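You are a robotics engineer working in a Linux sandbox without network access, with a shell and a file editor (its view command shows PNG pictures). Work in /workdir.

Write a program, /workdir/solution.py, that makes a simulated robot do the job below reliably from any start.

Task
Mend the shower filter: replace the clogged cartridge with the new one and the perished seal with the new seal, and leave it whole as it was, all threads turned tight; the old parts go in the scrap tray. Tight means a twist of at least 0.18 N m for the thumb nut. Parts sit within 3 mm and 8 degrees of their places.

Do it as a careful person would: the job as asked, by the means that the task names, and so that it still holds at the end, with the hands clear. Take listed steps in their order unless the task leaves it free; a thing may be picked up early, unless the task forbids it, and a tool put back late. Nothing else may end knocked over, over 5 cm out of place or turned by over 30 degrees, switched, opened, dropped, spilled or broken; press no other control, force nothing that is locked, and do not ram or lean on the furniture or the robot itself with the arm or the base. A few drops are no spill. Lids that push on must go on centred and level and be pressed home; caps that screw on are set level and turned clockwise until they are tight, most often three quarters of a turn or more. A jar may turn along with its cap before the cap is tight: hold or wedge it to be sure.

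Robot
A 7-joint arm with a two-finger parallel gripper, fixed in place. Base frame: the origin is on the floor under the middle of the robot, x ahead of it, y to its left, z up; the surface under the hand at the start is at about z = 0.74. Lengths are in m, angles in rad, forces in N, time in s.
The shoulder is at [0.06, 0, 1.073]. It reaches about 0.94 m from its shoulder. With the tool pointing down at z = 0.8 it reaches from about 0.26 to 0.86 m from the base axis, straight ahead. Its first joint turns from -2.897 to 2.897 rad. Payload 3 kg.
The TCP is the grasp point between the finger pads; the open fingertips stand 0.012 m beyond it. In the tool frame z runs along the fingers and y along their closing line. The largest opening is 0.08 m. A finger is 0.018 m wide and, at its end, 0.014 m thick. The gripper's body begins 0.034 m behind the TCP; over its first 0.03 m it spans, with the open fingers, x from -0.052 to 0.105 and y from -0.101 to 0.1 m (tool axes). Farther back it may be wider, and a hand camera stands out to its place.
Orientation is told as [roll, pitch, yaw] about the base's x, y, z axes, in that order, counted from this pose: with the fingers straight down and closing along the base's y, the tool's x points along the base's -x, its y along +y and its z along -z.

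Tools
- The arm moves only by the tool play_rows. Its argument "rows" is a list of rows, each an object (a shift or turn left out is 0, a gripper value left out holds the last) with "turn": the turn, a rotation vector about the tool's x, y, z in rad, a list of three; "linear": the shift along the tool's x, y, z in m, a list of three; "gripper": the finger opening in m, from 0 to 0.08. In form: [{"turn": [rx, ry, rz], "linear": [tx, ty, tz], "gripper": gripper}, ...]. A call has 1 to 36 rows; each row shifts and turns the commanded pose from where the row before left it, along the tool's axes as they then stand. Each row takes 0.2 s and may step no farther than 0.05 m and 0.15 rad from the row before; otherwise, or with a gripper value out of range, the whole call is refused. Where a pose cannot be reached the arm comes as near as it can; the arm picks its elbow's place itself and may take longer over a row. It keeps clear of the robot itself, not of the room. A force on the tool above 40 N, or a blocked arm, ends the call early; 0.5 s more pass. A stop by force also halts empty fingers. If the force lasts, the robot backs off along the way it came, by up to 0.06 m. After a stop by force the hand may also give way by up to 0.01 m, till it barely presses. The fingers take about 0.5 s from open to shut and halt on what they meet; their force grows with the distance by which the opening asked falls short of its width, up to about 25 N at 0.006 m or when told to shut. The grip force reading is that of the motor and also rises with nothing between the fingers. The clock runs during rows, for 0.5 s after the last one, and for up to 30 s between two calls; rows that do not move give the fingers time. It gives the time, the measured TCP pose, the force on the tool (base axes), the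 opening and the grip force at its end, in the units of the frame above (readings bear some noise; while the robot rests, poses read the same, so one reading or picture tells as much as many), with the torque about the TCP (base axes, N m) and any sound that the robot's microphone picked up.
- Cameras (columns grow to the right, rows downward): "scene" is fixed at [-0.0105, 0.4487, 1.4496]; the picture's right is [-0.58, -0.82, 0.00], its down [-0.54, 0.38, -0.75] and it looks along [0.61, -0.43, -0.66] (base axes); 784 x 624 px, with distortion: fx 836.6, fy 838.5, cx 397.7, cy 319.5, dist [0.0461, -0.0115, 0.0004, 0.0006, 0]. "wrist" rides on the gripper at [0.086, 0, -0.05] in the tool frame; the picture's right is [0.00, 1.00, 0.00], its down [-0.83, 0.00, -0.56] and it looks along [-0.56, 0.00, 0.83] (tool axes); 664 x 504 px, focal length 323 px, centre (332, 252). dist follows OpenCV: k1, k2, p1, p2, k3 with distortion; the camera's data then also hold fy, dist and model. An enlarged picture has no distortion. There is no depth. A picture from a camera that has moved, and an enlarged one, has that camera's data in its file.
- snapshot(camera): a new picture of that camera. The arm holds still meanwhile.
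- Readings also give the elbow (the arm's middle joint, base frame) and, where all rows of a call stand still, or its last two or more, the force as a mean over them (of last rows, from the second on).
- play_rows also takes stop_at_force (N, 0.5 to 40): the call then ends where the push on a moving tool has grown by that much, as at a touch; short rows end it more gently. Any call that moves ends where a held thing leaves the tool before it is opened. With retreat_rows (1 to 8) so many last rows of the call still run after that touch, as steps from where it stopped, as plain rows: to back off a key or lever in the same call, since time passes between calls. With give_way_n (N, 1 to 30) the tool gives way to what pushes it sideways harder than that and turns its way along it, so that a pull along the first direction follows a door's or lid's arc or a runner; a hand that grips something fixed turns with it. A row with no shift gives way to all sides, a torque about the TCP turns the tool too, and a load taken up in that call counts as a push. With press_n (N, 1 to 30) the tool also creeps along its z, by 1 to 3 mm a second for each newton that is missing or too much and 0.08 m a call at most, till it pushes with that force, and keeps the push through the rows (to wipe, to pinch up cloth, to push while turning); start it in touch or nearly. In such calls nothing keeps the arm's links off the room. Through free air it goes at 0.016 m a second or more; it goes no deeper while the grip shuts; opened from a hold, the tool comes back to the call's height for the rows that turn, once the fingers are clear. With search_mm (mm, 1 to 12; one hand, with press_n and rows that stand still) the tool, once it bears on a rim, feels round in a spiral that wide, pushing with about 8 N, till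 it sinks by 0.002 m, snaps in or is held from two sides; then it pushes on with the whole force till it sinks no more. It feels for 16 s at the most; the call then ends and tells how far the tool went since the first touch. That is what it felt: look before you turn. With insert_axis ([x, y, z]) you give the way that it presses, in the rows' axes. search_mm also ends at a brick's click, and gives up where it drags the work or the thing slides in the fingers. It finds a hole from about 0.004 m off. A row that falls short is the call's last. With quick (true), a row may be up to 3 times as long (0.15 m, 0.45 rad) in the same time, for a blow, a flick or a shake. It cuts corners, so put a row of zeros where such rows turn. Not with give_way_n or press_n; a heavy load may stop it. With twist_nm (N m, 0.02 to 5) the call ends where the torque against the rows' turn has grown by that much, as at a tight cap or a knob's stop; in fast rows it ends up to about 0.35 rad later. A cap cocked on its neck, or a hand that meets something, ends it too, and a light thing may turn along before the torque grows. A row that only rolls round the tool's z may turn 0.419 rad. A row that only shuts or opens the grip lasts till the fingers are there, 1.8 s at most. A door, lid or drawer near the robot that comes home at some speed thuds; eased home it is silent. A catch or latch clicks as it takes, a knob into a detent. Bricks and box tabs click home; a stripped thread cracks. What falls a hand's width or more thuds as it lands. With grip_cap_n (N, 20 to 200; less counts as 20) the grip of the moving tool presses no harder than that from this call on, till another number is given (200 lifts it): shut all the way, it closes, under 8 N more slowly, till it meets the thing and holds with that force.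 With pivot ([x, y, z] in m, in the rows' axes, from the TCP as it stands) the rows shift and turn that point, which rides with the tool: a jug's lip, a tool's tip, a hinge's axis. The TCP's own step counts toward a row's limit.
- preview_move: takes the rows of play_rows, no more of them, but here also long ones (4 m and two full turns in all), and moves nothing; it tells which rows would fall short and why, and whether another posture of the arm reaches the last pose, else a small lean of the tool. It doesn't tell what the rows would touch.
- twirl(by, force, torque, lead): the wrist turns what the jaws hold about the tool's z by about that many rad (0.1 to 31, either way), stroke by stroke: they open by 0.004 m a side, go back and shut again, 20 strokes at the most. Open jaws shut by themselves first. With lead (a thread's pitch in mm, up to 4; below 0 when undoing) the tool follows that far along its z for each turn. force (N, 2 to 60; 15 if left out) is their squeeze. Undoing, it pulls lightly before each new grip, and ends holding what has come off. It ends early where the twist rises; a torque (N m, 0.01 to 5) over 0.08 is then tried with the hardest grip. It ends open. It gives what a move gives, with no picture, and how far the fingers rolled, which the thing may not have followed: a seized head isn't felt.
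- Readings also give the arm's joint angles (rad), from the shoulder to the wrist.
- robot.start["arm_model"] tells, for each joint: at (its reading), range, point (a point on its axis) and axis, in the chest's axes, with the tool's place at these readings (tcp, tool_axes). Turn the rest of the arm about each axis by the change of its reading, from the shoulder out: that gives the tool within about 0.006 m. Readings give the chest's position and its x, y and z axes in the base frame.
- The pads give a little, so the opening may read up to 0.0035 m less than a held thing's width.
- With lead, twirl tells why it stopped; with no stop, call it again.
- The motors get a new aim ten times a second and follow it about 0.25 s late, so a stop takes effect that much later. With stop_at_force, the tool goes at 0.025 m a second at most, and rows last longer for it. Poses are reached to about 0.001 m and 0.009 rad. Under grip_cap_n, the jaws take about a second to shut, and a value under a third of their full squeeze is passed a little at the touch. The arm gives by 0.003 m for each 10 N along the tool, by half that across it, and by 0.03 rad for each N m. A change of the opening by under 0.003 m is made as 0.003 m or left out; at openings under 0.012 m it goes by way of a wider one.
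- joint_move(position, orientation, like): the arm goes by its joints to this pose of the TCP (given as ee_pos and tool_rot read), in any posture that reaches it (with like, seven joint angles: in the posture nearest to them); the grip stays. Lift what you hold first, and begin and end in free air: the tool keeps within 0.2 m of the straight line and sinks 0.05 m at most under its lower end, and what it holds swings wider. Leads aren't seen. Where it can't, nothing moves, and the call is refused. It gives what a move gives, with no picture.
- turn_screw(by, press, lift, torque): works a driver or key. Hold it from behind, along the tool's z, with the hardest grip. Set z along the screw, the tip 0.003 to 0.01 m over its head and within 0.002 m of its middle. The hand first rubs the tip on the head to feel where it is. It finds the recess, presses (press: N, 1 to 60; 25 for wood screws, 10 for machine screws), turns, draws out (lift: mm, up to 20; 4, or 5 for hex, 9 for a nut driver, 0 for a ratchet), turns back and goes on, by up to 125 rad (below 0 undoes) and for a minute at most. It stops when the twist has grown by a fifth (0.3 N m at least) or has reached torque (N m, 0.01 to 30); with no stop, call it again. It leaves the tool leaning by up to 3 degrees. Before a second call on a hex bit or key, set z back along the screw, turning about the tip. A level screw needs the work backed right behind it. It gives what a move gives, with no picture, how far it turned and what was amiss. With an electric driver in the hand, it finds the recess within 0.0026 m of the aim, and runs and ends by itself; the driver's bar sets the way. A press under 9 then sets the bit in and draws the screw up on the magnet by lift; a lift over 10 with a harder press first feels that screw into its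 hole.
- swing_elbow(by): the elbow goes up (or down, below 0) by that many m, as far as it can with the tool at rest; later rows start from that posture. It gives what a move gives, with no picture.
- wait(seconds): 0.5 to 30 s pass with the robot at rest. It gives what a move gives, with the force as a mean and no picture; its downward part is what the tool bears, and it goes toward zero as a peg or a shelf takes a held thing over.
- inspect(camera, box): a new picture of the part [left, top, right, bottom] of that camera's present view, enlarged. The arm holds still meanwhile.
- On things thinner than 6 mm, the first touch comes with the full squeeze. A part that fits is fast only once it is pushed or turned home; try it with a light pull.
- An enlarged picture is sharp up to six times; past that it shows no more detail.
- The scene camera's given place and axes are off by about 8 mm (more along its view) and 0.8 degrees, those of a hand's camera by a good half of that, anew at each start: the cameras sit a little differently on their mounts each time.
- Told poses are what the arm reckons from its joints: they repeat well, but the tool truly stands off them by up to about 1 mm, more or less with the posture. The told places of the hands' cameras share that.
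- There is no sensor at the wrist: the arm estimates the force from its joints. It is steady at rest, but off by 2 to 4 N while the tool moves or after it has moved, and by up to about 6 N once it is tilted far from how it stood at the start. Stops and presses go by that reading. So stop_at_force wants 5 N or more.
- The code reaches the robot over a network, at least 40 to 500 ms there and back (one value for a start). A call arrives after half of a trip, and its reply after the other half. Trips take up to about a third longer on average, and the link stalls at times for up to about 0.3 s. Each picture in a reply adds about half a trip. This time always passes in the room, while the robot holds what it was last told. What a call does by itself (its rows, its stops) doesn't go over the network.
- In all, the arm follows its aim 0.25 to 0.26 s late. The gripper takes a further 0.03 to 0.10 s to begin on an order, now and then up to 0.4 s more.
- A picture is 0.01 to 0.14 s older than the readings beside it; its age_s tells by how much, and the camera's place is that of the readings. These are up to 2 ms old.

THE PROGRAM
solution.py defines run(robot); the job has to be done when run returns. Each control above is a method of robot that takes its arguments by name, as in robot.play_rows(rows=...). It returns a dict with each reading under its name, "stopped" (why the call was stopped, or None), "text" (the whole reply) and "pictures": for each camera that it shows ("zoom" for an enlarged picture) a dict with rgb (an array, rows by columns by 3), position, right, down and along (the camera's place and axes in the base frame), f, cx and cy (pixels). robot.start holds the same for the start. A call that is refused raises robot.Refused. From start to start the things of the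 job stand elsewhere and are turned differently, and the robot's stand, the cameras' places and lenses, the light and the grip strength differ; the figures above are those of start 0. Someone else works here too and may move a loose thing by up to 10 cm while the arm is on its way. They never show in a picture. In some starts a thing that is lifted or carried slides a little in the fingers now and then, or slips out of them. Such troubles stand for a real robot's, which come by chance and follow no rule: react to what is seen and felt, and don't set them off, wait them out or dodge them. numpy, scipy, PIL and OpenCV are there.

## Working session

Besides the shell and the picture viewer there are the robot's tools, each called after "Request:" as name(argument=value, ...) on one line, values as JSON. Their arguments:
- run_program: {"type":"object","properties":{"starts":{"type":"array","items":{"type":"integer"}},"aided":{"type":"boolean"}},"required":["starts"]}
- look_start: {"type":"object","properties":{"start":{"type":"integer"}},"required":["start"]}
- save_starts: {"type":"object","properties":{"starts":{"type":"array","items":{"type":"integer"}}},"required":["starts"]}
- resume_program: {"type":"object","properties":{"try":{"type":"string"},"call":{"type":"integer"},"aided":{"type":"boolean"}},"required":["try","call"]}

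Start 0 reads:
time: 0.0
ee_pos: [0.4803, -0.0439, 1.0264]
tool_rot: [0.0, 0.002, -0.002]
force: [0.0, 0.0, 0.0]
ft_torque: [0.0, 0.01, 0.0]
opening: 0.0801
grip_force: 0.1
joint angles: [-0.077, -0.321, -0.026, 2.538, -0.01, 0.927, -0.094]
elbow: [0.0392, -0.0009, 1.399]
chest position: [0.0001, 0.0001, 1.0731]
chest axes: [[1.0, -0.0002, 0.0], [0.0002, 1.0, 0.0], [0.0, 0.0, 1.0]]
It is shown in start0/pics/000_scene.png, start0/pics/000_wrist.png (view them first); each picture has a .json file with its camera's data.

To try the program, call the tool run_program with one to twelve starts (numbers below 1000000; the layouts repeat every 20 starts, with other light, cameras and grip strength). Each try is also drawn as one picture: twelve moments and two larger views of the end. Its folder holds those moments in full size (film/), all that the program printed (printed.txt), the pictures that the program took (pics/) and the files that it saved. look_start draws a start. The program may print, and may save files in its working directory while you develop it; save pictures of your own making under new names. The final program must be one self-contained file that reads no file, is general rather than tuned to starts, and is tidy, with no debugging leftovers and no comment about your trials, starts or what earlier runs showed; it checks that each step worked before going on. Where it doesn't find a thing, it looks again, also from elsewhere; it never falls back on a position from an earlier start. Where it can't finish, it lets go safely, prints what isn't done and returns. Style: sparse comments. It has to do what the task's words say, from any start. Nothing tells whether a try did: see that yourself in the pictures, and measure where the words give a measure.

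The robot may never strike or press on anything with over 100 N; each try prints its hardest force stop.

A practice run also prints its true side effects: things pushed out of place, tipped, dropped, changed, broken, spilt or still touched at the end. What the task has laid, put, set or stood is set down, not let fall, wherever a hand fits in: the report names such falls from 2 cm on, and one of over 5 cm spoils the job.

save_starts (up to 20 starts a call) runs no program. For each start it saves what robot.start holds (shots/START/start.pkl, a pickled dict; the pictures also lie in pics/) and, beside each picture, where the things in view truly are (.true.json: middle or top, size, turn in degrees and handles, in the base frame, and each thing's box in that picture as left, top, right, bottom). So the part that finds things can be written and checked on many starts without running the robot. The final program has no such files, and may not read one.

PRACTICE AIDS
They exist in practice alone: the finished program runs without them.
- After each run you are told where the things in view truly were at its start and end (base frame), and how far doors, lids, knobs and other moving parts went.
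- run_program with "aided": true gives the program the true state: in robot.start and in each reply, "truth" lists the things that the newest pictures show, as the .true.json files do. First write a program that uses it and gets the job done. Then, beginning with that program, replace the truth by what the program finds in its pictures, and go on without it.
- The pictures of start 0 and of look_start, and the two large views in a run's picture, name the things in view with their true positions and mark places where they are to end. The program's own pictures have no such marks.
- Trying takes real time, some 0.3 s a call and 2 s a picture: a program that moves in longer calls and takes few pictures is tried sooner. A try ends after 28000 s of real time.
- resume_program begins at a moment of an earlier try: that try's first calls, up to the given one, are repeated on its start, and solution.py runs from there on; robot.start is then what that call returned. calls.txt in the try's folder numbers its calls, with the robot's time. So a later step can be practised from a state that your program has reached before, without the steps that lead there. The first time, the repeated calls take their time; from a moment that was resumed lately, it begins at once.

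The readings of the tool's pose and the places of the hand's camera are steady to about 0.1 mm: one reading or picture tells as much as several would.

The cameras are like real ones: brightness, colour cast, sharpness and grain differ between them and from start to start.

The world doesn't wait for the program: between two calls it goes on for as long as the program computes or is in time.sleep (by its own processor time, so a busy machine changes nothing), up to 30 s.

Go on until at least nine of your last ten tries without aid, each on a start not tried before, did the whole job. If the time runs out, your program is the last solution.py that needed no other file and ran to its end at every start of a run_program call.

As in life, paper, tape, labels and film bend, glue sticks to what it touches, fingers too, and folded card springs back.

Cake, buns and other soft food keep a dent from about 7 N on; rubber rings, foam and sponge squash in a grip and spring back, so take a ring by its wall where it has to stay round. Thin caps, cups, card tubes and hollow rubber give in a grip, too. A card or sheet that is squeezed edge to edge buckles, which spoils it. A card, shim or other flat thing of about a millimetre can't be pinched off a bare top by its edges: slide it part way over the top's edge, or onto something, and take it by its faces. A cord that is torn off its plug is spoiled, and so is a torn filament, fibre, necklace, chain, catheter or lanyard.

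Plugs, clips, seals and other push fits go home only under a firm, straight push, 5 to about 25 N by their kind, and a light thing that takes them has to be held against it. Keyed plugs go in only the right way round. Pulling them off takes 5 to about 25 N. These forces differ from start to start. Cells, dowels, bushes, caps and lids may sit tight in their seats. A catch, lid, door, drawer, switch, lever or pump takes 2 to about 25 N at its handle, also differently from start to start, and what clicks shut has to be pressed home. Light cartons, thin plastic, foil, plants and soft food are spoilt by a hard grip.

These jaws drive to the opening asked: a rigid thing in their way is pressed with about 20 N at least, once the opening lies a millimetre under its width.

```bash
cd /workdir; ls -laR . | head -50; cat start0/pics/*.json; nproc; free -g; python3 -c "import cv2, scipy, numpy; print(cv2.__version__, scipy.__version__, numpy.__version__)"
```

```text
.:
total 16
drwxr-xr-x  4 agent agent 4096 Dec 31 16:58 .
drwxr-xr-x 22 root  root  4096 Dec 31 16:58 ..
drwxr-xr-x  2 agent agent 4096 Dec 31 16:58 pics
drwxr-xr-x  3 agent agent 4096 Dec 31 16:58 start0

./pics:
total 8
drwxr-xr-x 2 agent agent 4096 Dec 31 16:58 .
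drwxr-xr-x 4 agent agent 4096 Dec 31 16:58 ..

./start0:
total 12
drwxr-xr-x 3 agent agent 4096 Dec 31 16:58 .
drwxr-xr-x 4 agent agent 4096 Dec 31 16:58 ..
drwxr-xr-x 2 agent agent 4096 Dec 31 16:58 pics

./start0/pics:
total 1044
drwxr-xr-x 2 agent agent   4096 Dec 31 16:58 .
drwxr-xr-x 3 agent agent   4096 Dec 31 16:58 ..
-rw-r--r-- 1 agent agent    277 Jan  1  1970 000_scene.json
-rw-r--r-- 1 agent agent 607672 Jan  1  1970 000_scene.png
-rw-r--r-- 1 agent agent    195 Jan  1  1970 000_wrist.json
-rw-r--r-- 1 agent agent 438985 Jan  1  1970 000_wrist.png
{"position": [-0.0105, 0.4487, 1.4496], "right": [-0.5786, -0.8156, 0.0], "down": [-0.5399, 0.383, -0.7496], "along": [0.6113, -0.4337, -0.6619], "f": 836.6, "cx": 397.7, "cy": 319.5, "fy": 838.5, "dist": [0.0461, -0.0115, 0.0004, 0.0006, 0], "model": "radial", "age_s": 0.082}{"position": [0.3946, -0.0447, 1.0773], "right": [0.0003, 1.0, -0.0014], "down": [0.8285, 0.0005, 0.5601], "along": [0.5601, -0.0014, -0.8285], "f": 322.7, "cx": 332.0, "cy": 252.0, "age_s": 0.1}2
               total        used        free      shared  buff/cache   available
Mem:               3           0           3           0           0           3
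Swap:              0           0           0
4.12.0 1.16.1 2.3.5
```

View /workdir/start0/pics/000_scene.png

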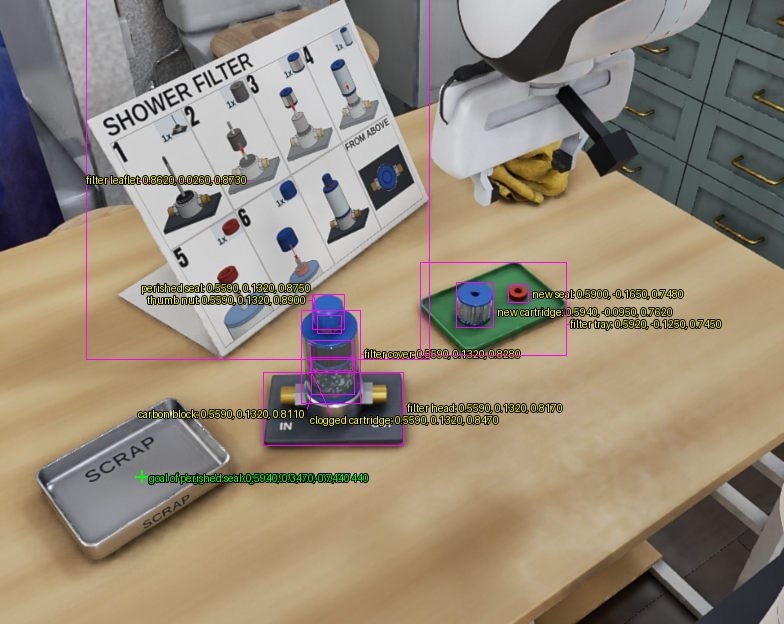

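View /workdir/start0/pics/000_wrist.png

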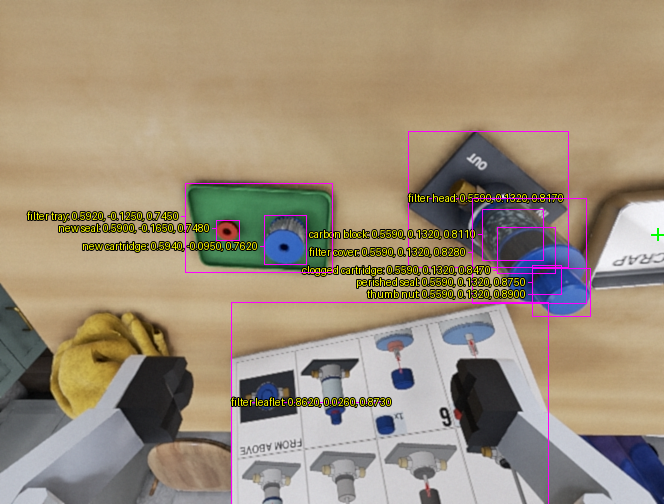

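Request:
save_starts(starts=[0,1,2,3,4,5,6,7,8,9,10,11,12,13,14,15,16,17,18,19])

```text
shots/0: start.pkl, pics/000_scene.true.json, pics/000_wrist.true.json
shots/1: start.pkl, pics/000_scene.true.json, pics/000_wrist.true.json
shots/2: start.pkl, pics/000_scene.true.json, pics/000_wrist.true.json
shots/3: start.pkl, pics/000_scene.true.json, pics/000_wrist.true.json
shots/4: start.pkl, pics/000_scene.true.json, pics/000_wrist.true.json
shots/5: start.pkl, pics/000_scene.true.json, pics/000_wrist.true.json
shots/6: start.pkl, pics/000_scene.true.json, pics/000_wrist.true.json
shots/7: start.pkl, pics/000_scene.true.json, pics/000_wrist.true.json
shots/8: start.pkl, pics/000_scene.true.json, pics/000_wrist.true.json
shots/9: start.pkl, pics/000_scene.true.json, pics/000_wrist.true.json
shots/10: start.pkl, pics/000_scene.true.json, pics/000_wrist.true.json
shots/11: start.pkl, pics/000_scene.true.json, pics/000_wrist.true.json
shots/12: start.pkl, pics/000_scene.true.json, pics/000_wrist.true.json
shots/13: start.pkl, pics/000_scene.true.json, pics/000_wrist.true.json
shots/14: start.pkl, pics/000_scene.true.json, pics/000_wrist.true.json
shots/15: start.pkl, pics/000_scene.true.json, pics/000_wrist.true.json
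shots/16: start.pkl, pics/000_scene.true.json, pics/000_wrist.true.json
shots/17: start.pkl, pics/000_scene.true.json, pics/000_wrist.true.json
shots/18: start.pkl, pics/000_scene.true.json, pics/000_wrist.true.json
shots/19: start.pkl, pics/000_scene.true.json, pics/000_wrist.true.json
```

```bash
cd /workdir; ls -R shots | head -30; cat shots/0/pics/*.true.json
```

```text
shots:
0
1
10
11
12
13
14
15
16
17
18
19
2
3
4
5
6
7
8
9

shots/0:
pics
start.pkl

shots/0/pics:
000_scene.json
000_scene.png
000_scene.true.json
{"time_s": 0.0, "things": [{"name": "filter head", "centre": [0.559, 0.132, 0.817], "size": [0.15, 0.1, 0.154], "yaw": -124.0, "tilt": 0, "foot_top_z": [0.74, 0.894], "box": [263, 372, 403, 445]}, {"name": "carbon block", "centre": [0.559, 0.132, 0.811], "size": [0.044, 0.044, 0.036], "yaw": -124.0, "tilt": 0, "foot_top_z": [0.793, 0.829], "box": [311, 357, 354, 394]}, {"name": "new cartridge", "centre": [0.594, -0.095, 0.762], "size": [0.044, 0.044, 0.036], "yaw": -93.0, "tilt": 0, "foot_top_z": [0.744, 0.78], "box": [456, 282, 493, 327]}, {"name": "filter cover", "centre": [0.559, 0.132, 0.828], "size": [0.058, 0.058, 0.086], "yaw": -124.0, "tilt": 0, "foot_top_z": [0.785, 0.871], "box": [301, 310, 360, 403]}, {"name": "new seal", "centre": [0.59, -0.165, 0.748], "size": [0.024, 0.024, 0.009], "yaw": -93.0, "tilt": 0, "foot_top_z": [0.744, 0.753], "box": [508, 285, 528, 302]}, {"name": "thumb nut", "centre": [0.559, 0.132, 0.89], "size": [0.032, 0.032, 0.021], "yaw": -124.0, "tilt": 0, "foot_top_z": [0.88, 0.901], "box": [312, 294, 344, 329]}, {"name": "clogged cartridge", "centre": [0.559, 0.132, 0.847], "size": [0.044, 0.044, 0.036], "yaw": -124.0, "tilt": 0, "foot_top_z": [0.829, 0.865], "box": [310, 340, 352, 370]}, {"name": "perished seal", "centre":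 [0.559, 0.132, 0.875], "size": [0.024, 0.024, 0.009], "yaw": -124.0, "tilt": 0, "foot_top_z": [0.871, 0.88], "box": [317, 315, 341, 333]}, {"name": "scrap", "top": [0.594, 0.347, 0.744], "size": [0.154, 0.114], "yaw": -84.0}, {"name": "filter tray", "centre": [0.592, -0.125, 0.745], "size": [0.16, 0.11, 0.011], "yaw": -93.0, "tilt": 0, "foot_top_z": [0.74, 0.751], "box": [420, 262, 566, 355]}, {"name": "filter leaflet", "centre": [0.862, 0.026, 0.873], "size": [0.42, 0.193, 0.265], "yaw": -73.0, "tilt": 0, "foot_top_z": [0.74, 1.005], "box": [86, -2, 429, 359]}]}{"time_s": 0.0, "things": [{"name": "filter head", "centre": [0.559, 0.132, 0.817], "size": [0.15, 0.1, 0.154], "yaw": -124.0, "tilt": 0, "foot_top_z": [0.74, 0.894], "box": [408, 131, 568, 267]}, {"name": "carbon block", "centre": [0.559, 0.132, 0.811], "size": [0.044, 0.044, 0.036], "yaw": -124.0, "tilt": 0, "foot_top_z": [0.793, 0.829], "box": [482, 209, 543, 260]}, {"name": "new cartridge", "centre": [0.594, -0.095, 0.762], "size": [0.044, 0.044, 0.036], "yaw": -93.0, "tilt": 0, "foot_top_z": [0.744, 0.78], "box": [264, 215, 306, 264]}, {"name": "filter cover", "centre": [0.559, 0.132, 0.828], "size": [0.058, 0.058, 0.086], "yaw": -124.0, "tilt": 0, "foot_top_z": [0.785, 0.871], "box": [472, 198, 586, 303]}, {"name": "new seal", "centre": [0.59, -0.165, 0.748], "size": [0.024, 0.024, 0.009], "yaw": -93.0, "tilt": 0, "foot_top_z": [0.744, 0.753], "box": [216, 220, 239, 240]}, {"name": "thumb nut", "centre": [0.559, 0.132, 0.89], "size": [0.032, 0.032, 0.021], "yaw": -124.0, "tilt": 0, "foot_top_z": [0.88, 0.901], "box": [532, 268, 590, 316]}, {"name": "clogged cartridge", "centre": [0.559, 0.132, 0.847], "size": [0.044, 0.044, 0.036], "yaw": -124.0, "tilt": 0, "foot_top_z": [0.829, 0.865], "box": [497, 227, 555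, 273]}, {"name": "perished seal", "centre": [0.559, 0.132, 0.875], "size": [0.024, 0.024, 0.009], "yaw": -124.0, "tilt": 0, "foot_top_z": [0.871, 0.88], "box": [532, 265, 561, 294]}, {"name": "scrap", "top": [0.594, 0.347, 0.744], "size": [0.154, 0.114], "yaw": -84.0}, {"name": "filter tray", "centre": [0.592, -0.125, 0.745], "size": [0.16, 0.11, 0.011], "yaw": -93.0, "tilt": 0, "foot_top_z": [0.74, 0.751], "box": [185, 183, 332, 272]}, {"name": "filter leaflet", "centre": [0.862, 0.026, 0.873], "size": [0.42, 0.193, 0.265], "yaw": -73.0, "tilt": 0, "foot_top_z": [0.74, 1.005], "box": [231, 302, 548, 504]}]}
```

```bash
cd /workdir; mkdir -p dev; cat > dev/show.py <<'E'
import json, pickle, numpy as np
for s in range(20):
    t={}
    for c in ('scene','wrist'):
        for x in json.load(open(f'shots/{s}/pics/000_{c}.true.json'))['things']: t[x['name']]=x
    st=pickle.load(open(f'shots/{s}/start.pkl','rb'))
    print('==',s,st['ee_pos'],st['tool_rot'],st['pictures']['scene']['position'], st.get('chest position',st.get('chest_position')))
    print('  '+'; '.join(f"{n.replace('filter ','')} {x.get('centre',x.get('top'))} {x['size'] } {x['yaw']}".replace(', ',',') for n,x in t.items() if n not in('perished seal',)) if s<4 else '  '+'; '.join(f"{n.replace('filter ','')} {x.get('centre',x.get('top'))} {x['yaw']}".replace(', ',',') for n,x in t.items() if n in('filter head','scrap','filter tray','filter leaflet','new seal','new cartridge')))
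st=pickle.load(open(f'shots/0/start.pkl','rb'))
for k,v in st.items():
    if k!='pictures': print(k,':',v)
print({k:(v if k!='rgb' else v.shape) for k,v in st['pictures']['scene'].items()})
E
python3 dev/show.py
python3 - <<'E'
import cv2, numpy as np
for c,n in (('scene',0.5),('wrist',0.59)):
    ims=[cv2.resize(cv2.imread(f'/workdir/shots/{s}/pics/000_{c}.png'),(392,312),interpolation=cv2.INTER_AREA) for s in range(20)]
    for s,i in enumerate(ims): cv2.putText(i,str(s),(5,25),0,0.9,(0,0,255),2)
    cv2.imwrite(f'/workdir/dev/all_{c}.png',np.vstack([np.hstack(ims[i*5:i*5+5]) for i in range(4)]))
E
```

```text
== 0 [0.4803, -0.0439, 1.0264] [0.0, 0.002, -0.002] [-0.0105  0.4487  1.4496] [0.0001, 0.0001, 1.0731]
  head [0.559,0.132,0.817] [0.15,0.1,0.154] -124.0; carbon block [0.559,0.132,0.811] [0.044,0.044,0.036] -124.0; new cartridge [0.594,-0.095,0.762] [0.044,0.044,0.036] -93.0; cover [0.559,0.132,0.828] [0.058,0.058,0.086] -124.0; new seal [0.59,-0.165,0.748] [0.024,0.024,0.009] -93.0; thumb nut [0.559,0.132,0.89] [0.032,0.032,0.021] -124.0; clogged cartridge [0.559,0.132,0.847] [0.044,0.044,0.036] -124.0; scrap [0.594,0.347,0.744] [0.154,0.114] -84.0; tray [0.592,-0.125,0.745] [0.16,0.11,0.011] -93.0; leaflet [0.862,0.026,0.873] [0.42,0.193,0.265] -73.0
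== 1 [0.4837, 0.0346, 1.0226] [0.0, 0.002, 0.0] [0.5276 1.0111 1.8035] [0.0002, -0.0001, 1.0731]
  head [0.601,0.217,0.817] [0.15,0.1,0.154] -53.0; carbon block [0.601,0.217,0.811] [0.044,0.044,0.036] -53.0; new cartridge [0.662,0.007,0.762] [0.044,0.044,0.036] -82.0; cover [0.601,0.217,0.828] [0.058,0.058,0.086] -53.0; new seal [0.672,-0.063,0.748] [0.024,0.024,0.009] -82.0; thumb nut [0.601,0.217,0.89] [0.032,0.032,0.021] -53.0; clogged cartridge [0.601,0.217,0.847] [0.044,0.044,0.036] -53.0; scrap [0.677,0.471,0.744] [0.154,0.114] -70.0; tray [0.666,-0.023,0.745] [0.16,0.11,0.011] -82.0
== 2 [0.3719, 0.4185, 1.0291] [0.0, 0.002, 0.002] [ 0.5511 -0.5585  1.362 ] [0.0, 0.0001, 1.0732]
  head [0.788,0.153,0.817] [0.15,0.1,0.154] -114.0; carbon block [0.788,0.153,0.811] [0.044,0.044,0.036] -114.0; new cartridge [0.73,-0.046,0.762] [0.044,0.044,0.036] -102.0; cover [0.788,0.153,0.828] [0.058,0.058,0.086] -114.0; new seal [0.716,-0.115,0.748] [0.024,0.024,0.009] -102.0; thumb nut [0.788,0.153,0.89] [0.032,0.032,0.021] -114.0; clogged cartridge [0.788,0.153,0.847] [0.044,0.044,0.036] -114.0; scrap [0.714,0.365,0.744] [0.154,0.114] -83.0; scrap tray [0.714,0.365,0.754] [0.16,0.12,0.028] -83.0
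== 3 [0.4217, 0.1946, 1.0524] [0.0, 0.0, 0.0] [ 0.4288 -0.6072  1.7916] [0.0, 0.0001, 1.0729]
  head [0.661,0.08,0.817] [0.15,0.1,0.154] -84.0; carbon block [0.661,0.08,0.811] [0.044,0.044,0.036] -84.0; new cartridge [0.731,-0.086,0.762] [0.044,0.044,0.036] -91.0; cover [0.661,0.08,0.828] [0.058,0.058,0.086] -84.0; new seal [0.73,-0.156,0.748] [0.024,0.024,0.009] -91.0; thumb nut [0.661,0.08,0.89] [0.032,0.032,0.021] -84.0; clogged cartridge [0.661,0.08,0.847] [0.044,0.044,0.036] -84.0; scrap [0.71,0.322,0.744] [0.154,0.114] -116.0; scrap tray [0.71,0.322,0.754] [0.16,0.12,0.028] -116.0
== 4 [0.2369, 0.3132, 1.0255] [-0.002, 0.002, -0.002] [0.3289 0.7853 1.4646] [0.0001, -0.0, 1.0731]
  head [0.554,0.13,0.817] -53.0; new cartridge [0.582,-0.031,0.762] -89.0; new seal [0.584,-0.101,0.748] -89.0; scrap [0.569,0.408,0.744] -59.0
== 5 [0.3808, 0.0139, 1.1163] [0.0, 0.0, 0.0] [0.2888 0.9306 1.6341] [0.0001, 0.0001, 1.0732]
  head [0.656,0.06,0.817] -82.0; new cartridge [0.637,-0.135,0.762] -94.0; new seal [0.633,-0.205,0.748] -94.0; scrap [0.606,0.267,0.744] -71.0
== 6 [0.557, 0.0148, 1.0878] [0.0, 0.0, 0.0] [ 0.3017 -0.3351  1.5077] [-0.0001, -0.0, 1.073]
  head [0.64,0.083,0.817] -101.0; new cartridge [0.662,-0.11,0.762] -72.0; new seal [0.683,-0.176,0.748] -72.0; scrap [0.681,0.335,0.744] -110.0; tray [0.671,-0.138,0.745] -72.0
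== 7 [0.477, -0.0896, 1.0304] [0.002, 0.0, -0.002] [0.315  0.6671 1.5311] [0.0, -0.0001, 1.0729]
  head [0.555,0.163,0.817] -140.0; new cartridge [0.699,-0.039,0.762] -96.0; new seal [0.691,-0.108,0.748] -96.0; scrap [0.662,0.361,0.744] -81.0; tray [0.696,-0.069,0.745] -96.0
== 8 [0.4029, 0.0794, 1.0778] [0.0, 0.0, 0.0] [0.133  0.6863 1.3958] [-0.0001, -0.0, 1.0729]
  head [0.594,0.262,0.817] -70.0; new cartridge [0.752,-0.016,0.762] -108.0; new seal [0.73,-0.083,0.748] -108.0; scrap [0.718,0.456,0.744] -84.0
== 9 [0.4497, 0.3173, 1.0606] [0.0, 0.0, 0.0] [ 0.2546 -0.6221  1.8691] [0.0001, 0.0, 1.073]
  head [0.61,0.034,0.817] -75.0; new cartridge [0.544,-0.203,0.762] -87.0; new seal [0.547,-0.272,0.748] -87.0; scrap [0.508,0.252,0.744] -110.0
== 10 [0.5316, 0.0038, 1.0404] [0.0, 0.0, 0.0] [0.3358 0.626  1.4819] [-0.0001, 0.0001, 1.0729]
  head [0.529,0.038,0.817] -73.0; new cartridge [0.568,-0.149,0.762] -81.0; new seal [0.579,-0.218,0.748] -81.0; scrap [0.556,0.23,0.744] -85.0; tray [0.572,-0.179,0.745] -81.0; leaflet [0.9,0.118,0.873] -97.0
== 11 [0.4922, 0.1301, 1.0079] [0.0, 0.0, 0.0] [ 0.4443 -0.6489  1.3383] [0.0, 0.0, 1.073]
  head [0.667,0.019,0.817] -116.0; new cartridge [0.595,-0.189,0.762] -86.0; new seal [0.6,-0.259,0.748] -86.0; scrap [0.594,0.23,0.744] -81.0
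== 12 [0.3946, -0.1858, 1.0124] [0.002, 0.0, 0.002] [0.3449 0.6287 1.5994] [-0.0001, -0.0001, 1.073]
  head [0.577,0.176,0.817] -91.0; new cartridge [0.607,-0.045,0.762] -83.0; new seal [0.615,-0.114,0.748] -83.0; scrap [0.635,0.421,0.744] -112.0; tray [0.61,-0.075,0.745] -83.0
== 13 [0.3843, -0.0325, 1.0583] [0.0, 0.0, -0.002] [0.1772 0.4615 1.5185] [0.0001, -0.0001, 1.0729]
  head [0.676,0.124,0.817] -72.0; new cartridge [0.634,-0.106,0.762] -78.0; new seal [0.648,-0.174,0.748] -78.0; scrap [0.61,0.32,0.744] -94.0; tray [0.64,-0.135,0.745] -78.0
== 14 [0.3578, -0.1299, 1.0698] [0.0, 0.0, 0.0] [0.2531 0.69   1.3195] [0.0001, -0.0, 1.073]
  head [0.602,0.039,0.817] -89.0; new cartridge [0.679,-0.16,0.762] -100.0; new seal [0.667,-0.229,0.748] -100.0; scrap [0.662,0.294,0.744] -110.0
== 15 [0.527, -0.091, 1.0936] [-0.002, -0.002, 0.0] [0.0797 0.4885 1.4434] [0.0, -0.0001, 1.0729]
  head [0.534,0.041,0.817] -126.0; new cartridge [0.613,-0.144,0.762] -84.0; new seal [0.62,-0.214,0.748] -84.0; scrap [0.622,0.293,0.744] -70.0; tray [0.616,-0.174,0.745] -84.0
== 16 [0.3987, -0.2765, 1.061] [0.0, 0.0, 0.0] [0.5026 0.6134 1.5503] [-0.0002, 0.0002, 1.073]
  head [0.741,0.023,0.817] -100.0; new cartridge [0.66,-0.15,0.762] -78.0; new seal [0.674,-0.219,0.748] -78.0; scrap [0.696,0.243,0.744] -105.0; tray [0.666,-0.18,0.745] -78.0
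== 17 [0.3863, -0.1296, 1.0199] [0.002, 0.002, 0.0] [0.1396 0.5059 1.3871] [-0.0001, -0.0001, 1.0729]
  head [0.595,0.059,0.817] -133.0; new cartridge [0.624,-0.155,0.762] -77.0; new seal [0.639,-0.224,0.748] -77.0; scrap [0.638,0.266,0.744] -98.0; tray [0.631,-0.185,0.745] -77.0
== 18 [0.3861, 0.2935, 1.009] [-0.002, 0.0, -0.002] [ 0.0623 -0.2911  1.477 ] [-0.0, -0.0001, 1.0729]
  head [0.436,0.081,0.817] -156.0; new cartridge [0.518,-0.085,0.762] -79.0; new seal [0.532,-0.153,0.748] -79.0; scrap [0.527,0.313,0.744] -94.0
== 19 [0.3701, 0.3138, 1.1155] [0.0, 0.0, -0.002] [ 0.2126 -0.3409  1.5114] [0.0, 0.0001, 1.0729]
  head [0.606,0.025,0.817] -110.0; new cartridge [0.688,-0.14,0.762] -95.0; new seal [0.682,-0.21,0.748] -95.0; scrap [0.662,0.292,0.744] -60.0
stopped : None
text : time: 0.0
ee_pos: [0.4803, -0.0439, 1.0264]
tool_rot: [0.0, 0.002, -0.002]
force: [0.0, 0.0, 0.0]
ft_torque: [0.0, 0.01, 0.0]
opening: 0.0801
grip_force: 0.1
joint angles: [-0.077, -0.321, -0.026, 2.538, -0.01, 0.927, -0.094]
elbow: [0.0392, -0.0009, 1.399]
chest position: [0.0001, 0.0001, 1.0731]
chest axes: [[1.0, -0.0002, 0.0], [0.0002, 1.0, 0.0], [0.0, 0.0, 1.0]]
time : 0.0
ee_pos : [0.4803, -0.0439, 1.0264]
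tool_rot : [0.0, 0.002, -0.002]
force : [0.0, 0.0, 0.0]
ft_torque : [0.0, 0.01, 0.0]
opening : 0.0801
grip_force : 0.1
joint angles : [-0.077, -0.321, -0.026, 2.538, -0.01, 0.927, -0.094]
elbow : [0.0392, -0.0009, 1.399]
chest position : [0.0001, 0.0001, 1.0731]
chest axes : [[1.0, -0.0002, 0.0], [0.0002, 1.0, 0.0], [0.0, 0.0, 1.0]]
arm_model : {'at': [-0.07697, -0.32079, -0.02635, 2.53753, -0.01134, 0.92677, -0.09442], 'range': [[-2.86234, 2.86234], [-1.72788, 1.72788], [-2.86234, 2.86234], [0.10472, 3.03687], [-2.86234, 2.86234], [-0.57596, 3.12414], [-3.64774, 2.07694]], 'point': [[0.06, 0.0, 0.0], [0.06, 0.0, 0.0], [-0.0393, 0.0077, 0.2999], [0.0385, -0.0005, 0.3259], [0.3931, -0.0354, 0.1606], [0.3931, -0.0354, 0.1606], [0.4805, -0.0439, 0.0534]], 'axis': [[0.0, 0.0, 1.0], [0.0769, 0.997, 0.0], [-0.3143, 0.0242, 0.949], [0.1018, 0.9948, 0.0083], [0.7948, -0.0763, -0.6021], [0.095, 0.9955, -0.0007], [-0.0021, -0.0005, -1.0]], 'slides': [False, False, False, False, False, False, False], 'tcp': [0.4803, -0.0439, -0.0466], 'tool_axes': [[-1.0, 0.0008, 0.0021], [0.0008, 1.0, -0.0005], [-0.0021, -0.0005, -1.0]]}
{'position': array([-0.0105,  0.4487,  1.4496]), 'right': array([-0.5786, -0.8156,  0.    ]), 'down': array([-0.5399,  0.383 , -0.7496]), 'along': array([ 0.6113, -0.4337, -0.6619]), 'f': 836.6, 'cx': 397.7, 'cy': 319.5, 'fy': 838.5, 'dist': array([ 0.0461, -0.0115,  0.0004,  0.0006,  0.    ]), 'model': 'radial', 'age_s': 0.082, 'rgb': (624, 784, 3)}
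```

View /workdir/dev/all_scene.png

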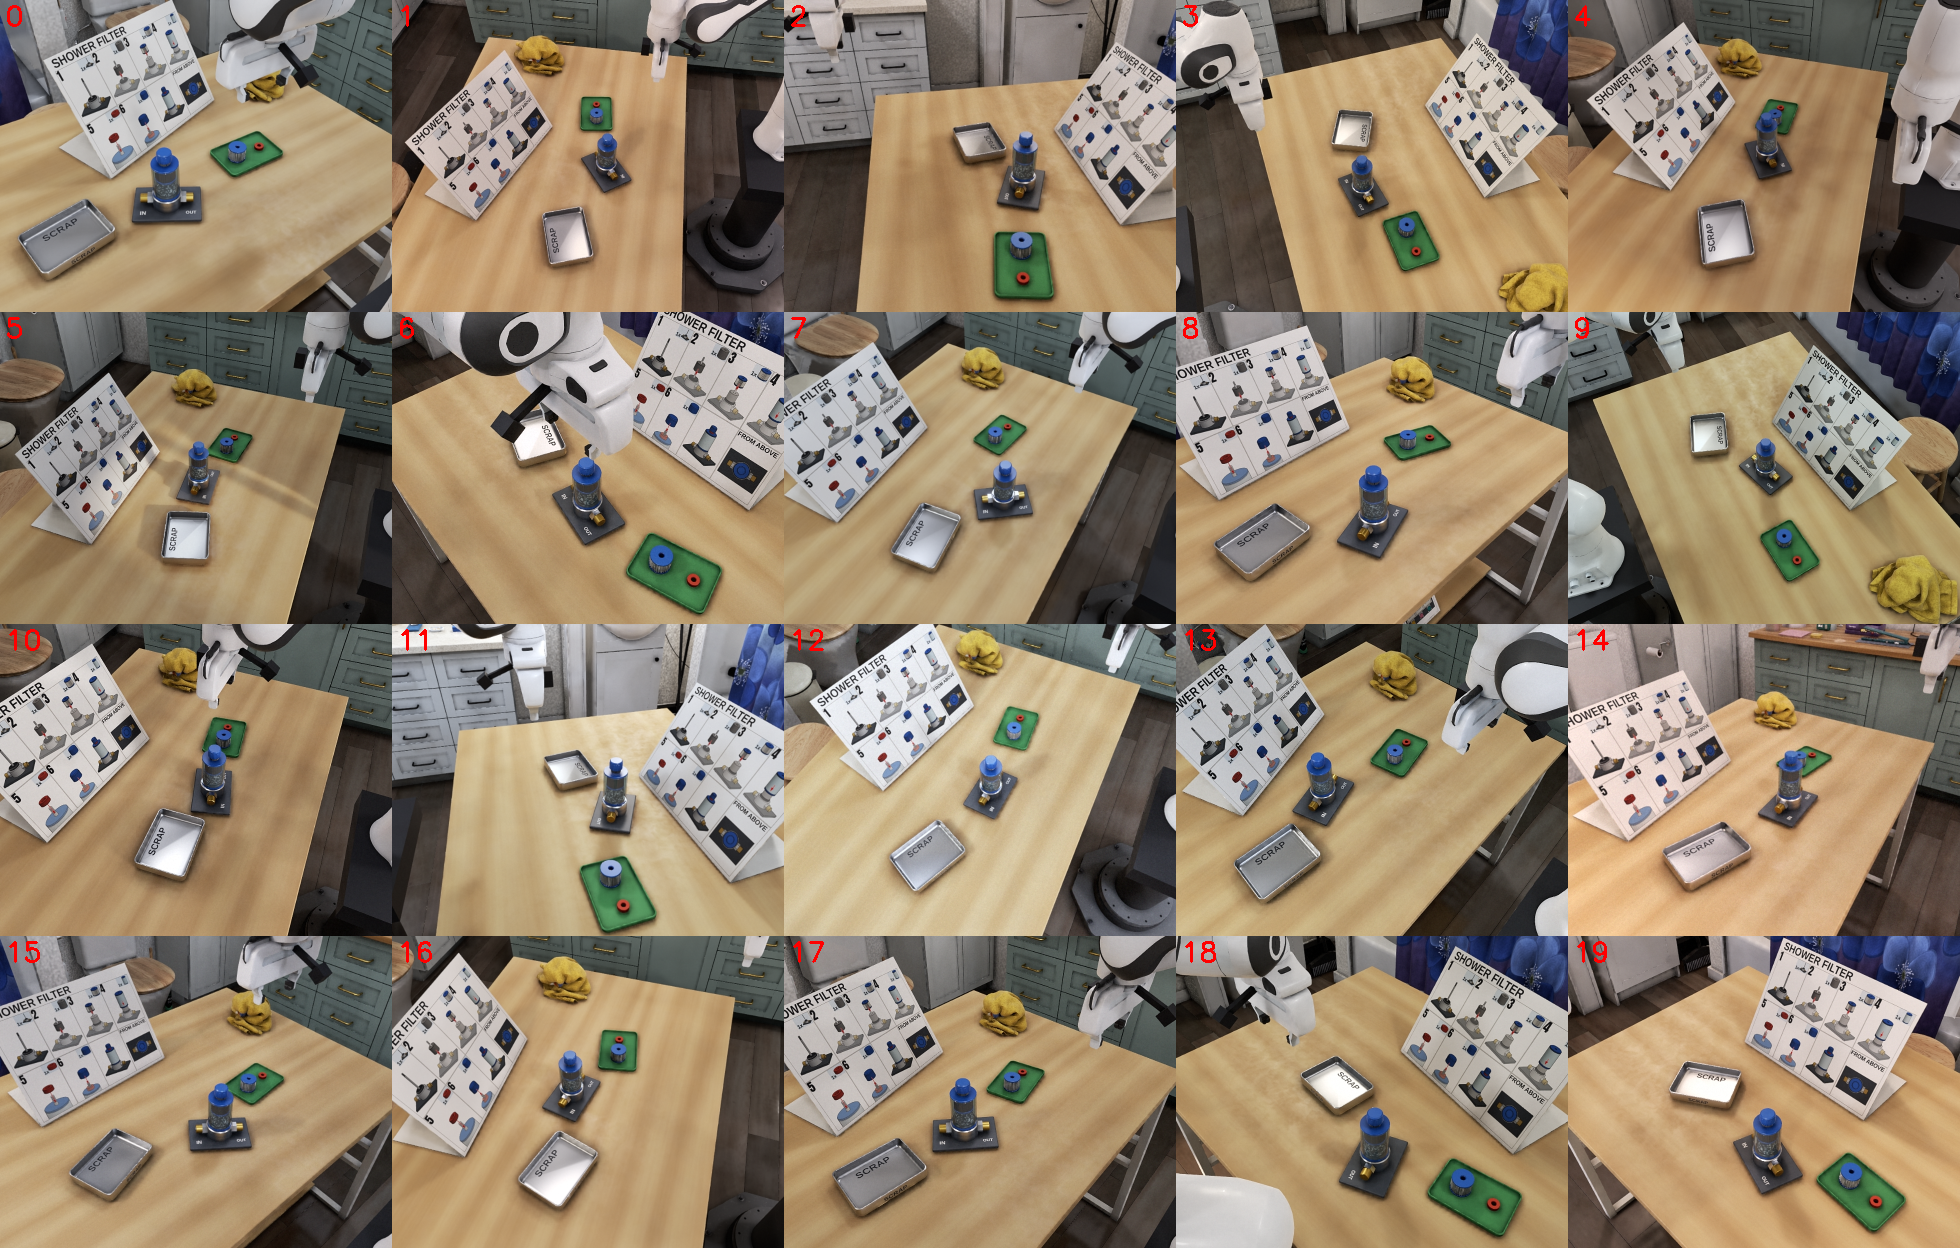

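```bash
cd /workdir; cat > solution.py <<'E'
import numpy as np
from scipy.spatial.transform import Rotation as Rot
def run(robot):
    print(robot.start['truth'])
    for b in ([85,0,430,360],[90,60,290,260],[230,0,430,200],[160,170,330,350],[250,280,410,450],[440,260,560,350],[295,290,365,350]):
        r=robot.inspect(camera='scene',box=b)
        print(r['text'], {k:(v if k!='rgb' else v.shape) for k,v in r['pictures']['zoom'].items()})
    r=robot.play_rows(rows=[{'linear':[0,0.03,0]}]*5)
    print(r.keys(), r['text'], r['pictures'].keys())
    r=robot.snapshot(camera='wrist')
    print(r.keys(), r['text'], r['pictures'].keys())
    for b in ([230,150,430,320],):
        r=robot.inspect(camera='wrist',box=b)
        print(r['text'], {k:(v if k!='rgb' else v.shape) for k,v in r['pictures']['zoom'].items()})
    print([x for x in dir(robot) if not x.startswith('_')])
E
```

```text
(no output)
```

Request:
run_program(starts=[0], aided=true)

```text
start 0: the program ran to its end; ended at 3 s after 10 calls; force stops 0; side effects: none; picture: runs/002_start0/film.png
truly, at the start (base frame, m): filter head middle [0.559, 0.132, 0.817], turned -124.0 degrees; carbon block middle [0.559, 0.132, 0.811], turned -124.0 degrees; new cartridge middle [0.594, -0.095, 0.762], turned -93.0 degrees; filter cover middle [0.559, 0.132, 0.828], turned -124.0 degrees; new seal middle [0.59, -0.165, 0.748], turned -93.0 degrees; thumb nut middle [0.559, 0.132, 0.89], turned -124.0 degrees; clogged cartridge middle [0.559, 0.132, 0.847], turned -124.0 degrees; perished seal middle [0.559, 0.132, 0.875], turned -124.0 degrees; scrap top [0.594, 0.347, 0.744], turned -84.0 degrees; filter tray middle [0.592, -0.125, 0.745], turned -93.0 degrees; filter leaflet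 middle [0.862, 0.026, 0.873], turned -73.0 degrees
truly, at the end (base frame, m): filter head middle [0.559, 0.132, 0.817], turned -124.0 degrees; carbon block middle [0.559, 0.132, 0.811], turned -124.0 degrees; new cartridge middle [0.594, -0.095, 0.762], turned -93.0 degrees; filter cover middle [0.559, 0.132, 0.828], turned -124.0 degrees; new seal middle [0.59, -0.165, 0.748], turned -93.0 degrees; thumb nut middle [0.559, 0.132, 0.89], turned -124.0 degrees; clogged cartridge middle [0.559, 0.132, 0.847], turned -124.0 degrees; perished seal middle [0.559, 0.132, 0.875], turned -124.0 degrees; scrap top [0.594, 0.347, 0.744], turned -84.0 degrees; filter tray middle [0.592, -0.125, 0.745], turned -93.0 degrees; scrap tray middle [0.594, 0.347, 0.754], turned -84.0 degrees; filter leaflet middle [0.862, 0.026, 0.873], turned -73.0 degrees
ay([-0.5786, -0.8156,  0.    ]), 'down': array([-0.5399,  0.383 , -0.7496]), 'along': array([ 0.6113, -0.4337, -0.6619]), 'f': 2661.7, 'cx': 606.7, 'cy': 1008.2, 'age_s': 0.102, 'rgb': (630, 784, 3)}
3.51 times; it has an f, cx and cy of its own {'position': array([-0.0105,  0.4487,  1.4496]), 'right': array([-0.5786, -0.8156,  0.    ]), 'down': array([-0.5399,  0.383 , -0.7496]), 'along': array([ 0.6113, -0.4337, -0.6619]), 'f': 2937.9, 'cx': 926.6, 'cy': 522.9, 'age_s': 0.082, 'rgb': (630, 784, 3)}
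3.72 times; it has an f, cx and cy of its own {'position': array([-0.0105,  0.4487,  1.4496]), 'right': array([-0.5786, -0.8156,  0.    ]), 'down': array([-0.5399,  0.383 , -0.7496]), 'along': array([ 0.6113, -0.4337, -0.6619]), 'f': 3109.8, 'cx': 643.3, 'cy': 146.4, 'age_s': 0.099, 'rgb': (630, 784, 3)}
6.55 times; it has an f, cx and cy of its own {'position': array([-0.0105,  0.4487,  1.4496]), 'right': array([-0.5786, -0.8156,  0.    ]), 'down': array([-0.5399,  0.383 , -0.7496]), 'along': array([ 0.6113, -0.4337, -0.6619]), 'f': 5480.0, 'cx': -276.8, 'cy': 409.5, 'age_s': 0.082, 'rgb': (630, 784, 3)}
10.53 times; it has an f, cx and cy of its own {'position': array([-0.0105,  0.4487,  1.4496]), 'right': array([-0.5786, -0.8156,  0.    ]), 'down': array([-0.5399,  0.383 , -0.7496]), 'along': array([ 0.6113, -0.4337, -0.6619]), 'f': 8809.9, 'cx': 1104.2, 'cy': 309.6, 'age_s': 0.085, 'rgb': (630, 784, 3)}
dict_keys(['stopped', 'text', 'time', 'ee_pos', 'tool_rot', 'force', 'ft_torque', 'opening', 'grip_force', 'joint angles', 'elbow', "joints allow a turn about the tool's z of", 'chest position', 'chest axes', 'truth', 'pictures']) time: 2.8
ee_pos: [0.4802, 0.1066, 1.0257]
tool_rot: [-0.003, 0.003, -0.002]
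force: [1.7, -1.1, 0.0]
ft_torque: [0.04, 0.14, 0.1]
opening: 0.0801
grip_force: 0.1
joint angles: [0.066, -0.29, 0.18, 2.505, 0.059, 0.927, 0.204]
elbow: [0.047, 0.014, 1.399]
joints allow a turn about the tool's z of: [1.92, -4.014]
chest position: [0.0001, 0.0001, 1.0731]
chest axes: [[1.0, 0.0, 0.0], [0.0, 1.0, 0.0], [0.0, 0.0, 1.0]] dict_keys([])
dict_keys(['stopped', 'text', 'taken', 'truth', 'pictures']) taken dict_keys(['wrist'])
2.96 times; it has an f, cx and cy of its own {'position': array([0.3945, 0.1056, 1.0769]), 'right': array([ 4.0e-04,  1.0e+00, -2.5e-03]), 'down': array([0.8285, 0.0011, 0.5599]), 'along': array([ 0.56  , -0.0022, -0.8286]), 'f': 956.6, 'cx': 337.9, 'cy': 302.4, 'age_s': 0.102, 'rgb': (504, 664, 3)}
['Refused', 'start']
```

```bash
cd /workdir; ls runs/002_start0 runs/002_start0/pics; cat runs/002_start0/calls.txt; python3 - <<'E'
import cv2,glob,numpy as np
f=sorted(glob.glob('/workdir/runs/002_start0/pics/*zoom*.png'));print(f)
ims=[cv2.resize(cv2.imread(x),(784,630)) for x in f]
cv2.imwrite('/workdir/dev/m.png',np.vstack([np.hstack(ims[1:3]),np.hstack(ims[3:5])]))
cv2.imwrite('/workdir/dev/m2.png',np.hstack(ims[5:8]))
E
```

```text
runs/002_start0:
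calls.txt
film
film.png
pics
printed.txt
solution.py

runs/002_start0/pics:
000_scene.json
000_scene.png
000_wrist.json
000_wrist.png
001_zoom.json
001_zoom.png
002_zoom.json
002_zoom.png
003_zoom.json
003_zoom.png
004_zoom.json
004_zoom.png
005_zoom.json
005_zoom.png
006_zoom.json
006_zoom.png
007_zoom.json
007_zoom.png
009_wrist.json
009_wrist.png
010_zoom.json
010_zoom.png
1 0.1 s inspect
2 0.3 s inspect
3 0.4 s inspect
4 0.6 s inspect
5 0.8 s inspect
6 1.0 s inspect
7 1.2 s inspect
8 2.8 s play_rows
9 2.9 s snapshot
10 3.1 s inspect
['/workdir/runs/002_start0/pics/001_zoom.png', '/workdir/runs/002_start0/pics/002_zoom.png', '/workdir/runs/002_start0/pics/003_zoom.png', '/workdir/runs/002_start0/pics/004_zoom.png', '/workdir/runs/002_start0/pics/005_zoom.png', '/workdir/runs/002_start0/pics/006_zoom.png', '/workdir/runs/002_start0/pics/007_zoom.png', '/workdir/runs/002_start0/pics/010_zoom.png']
```

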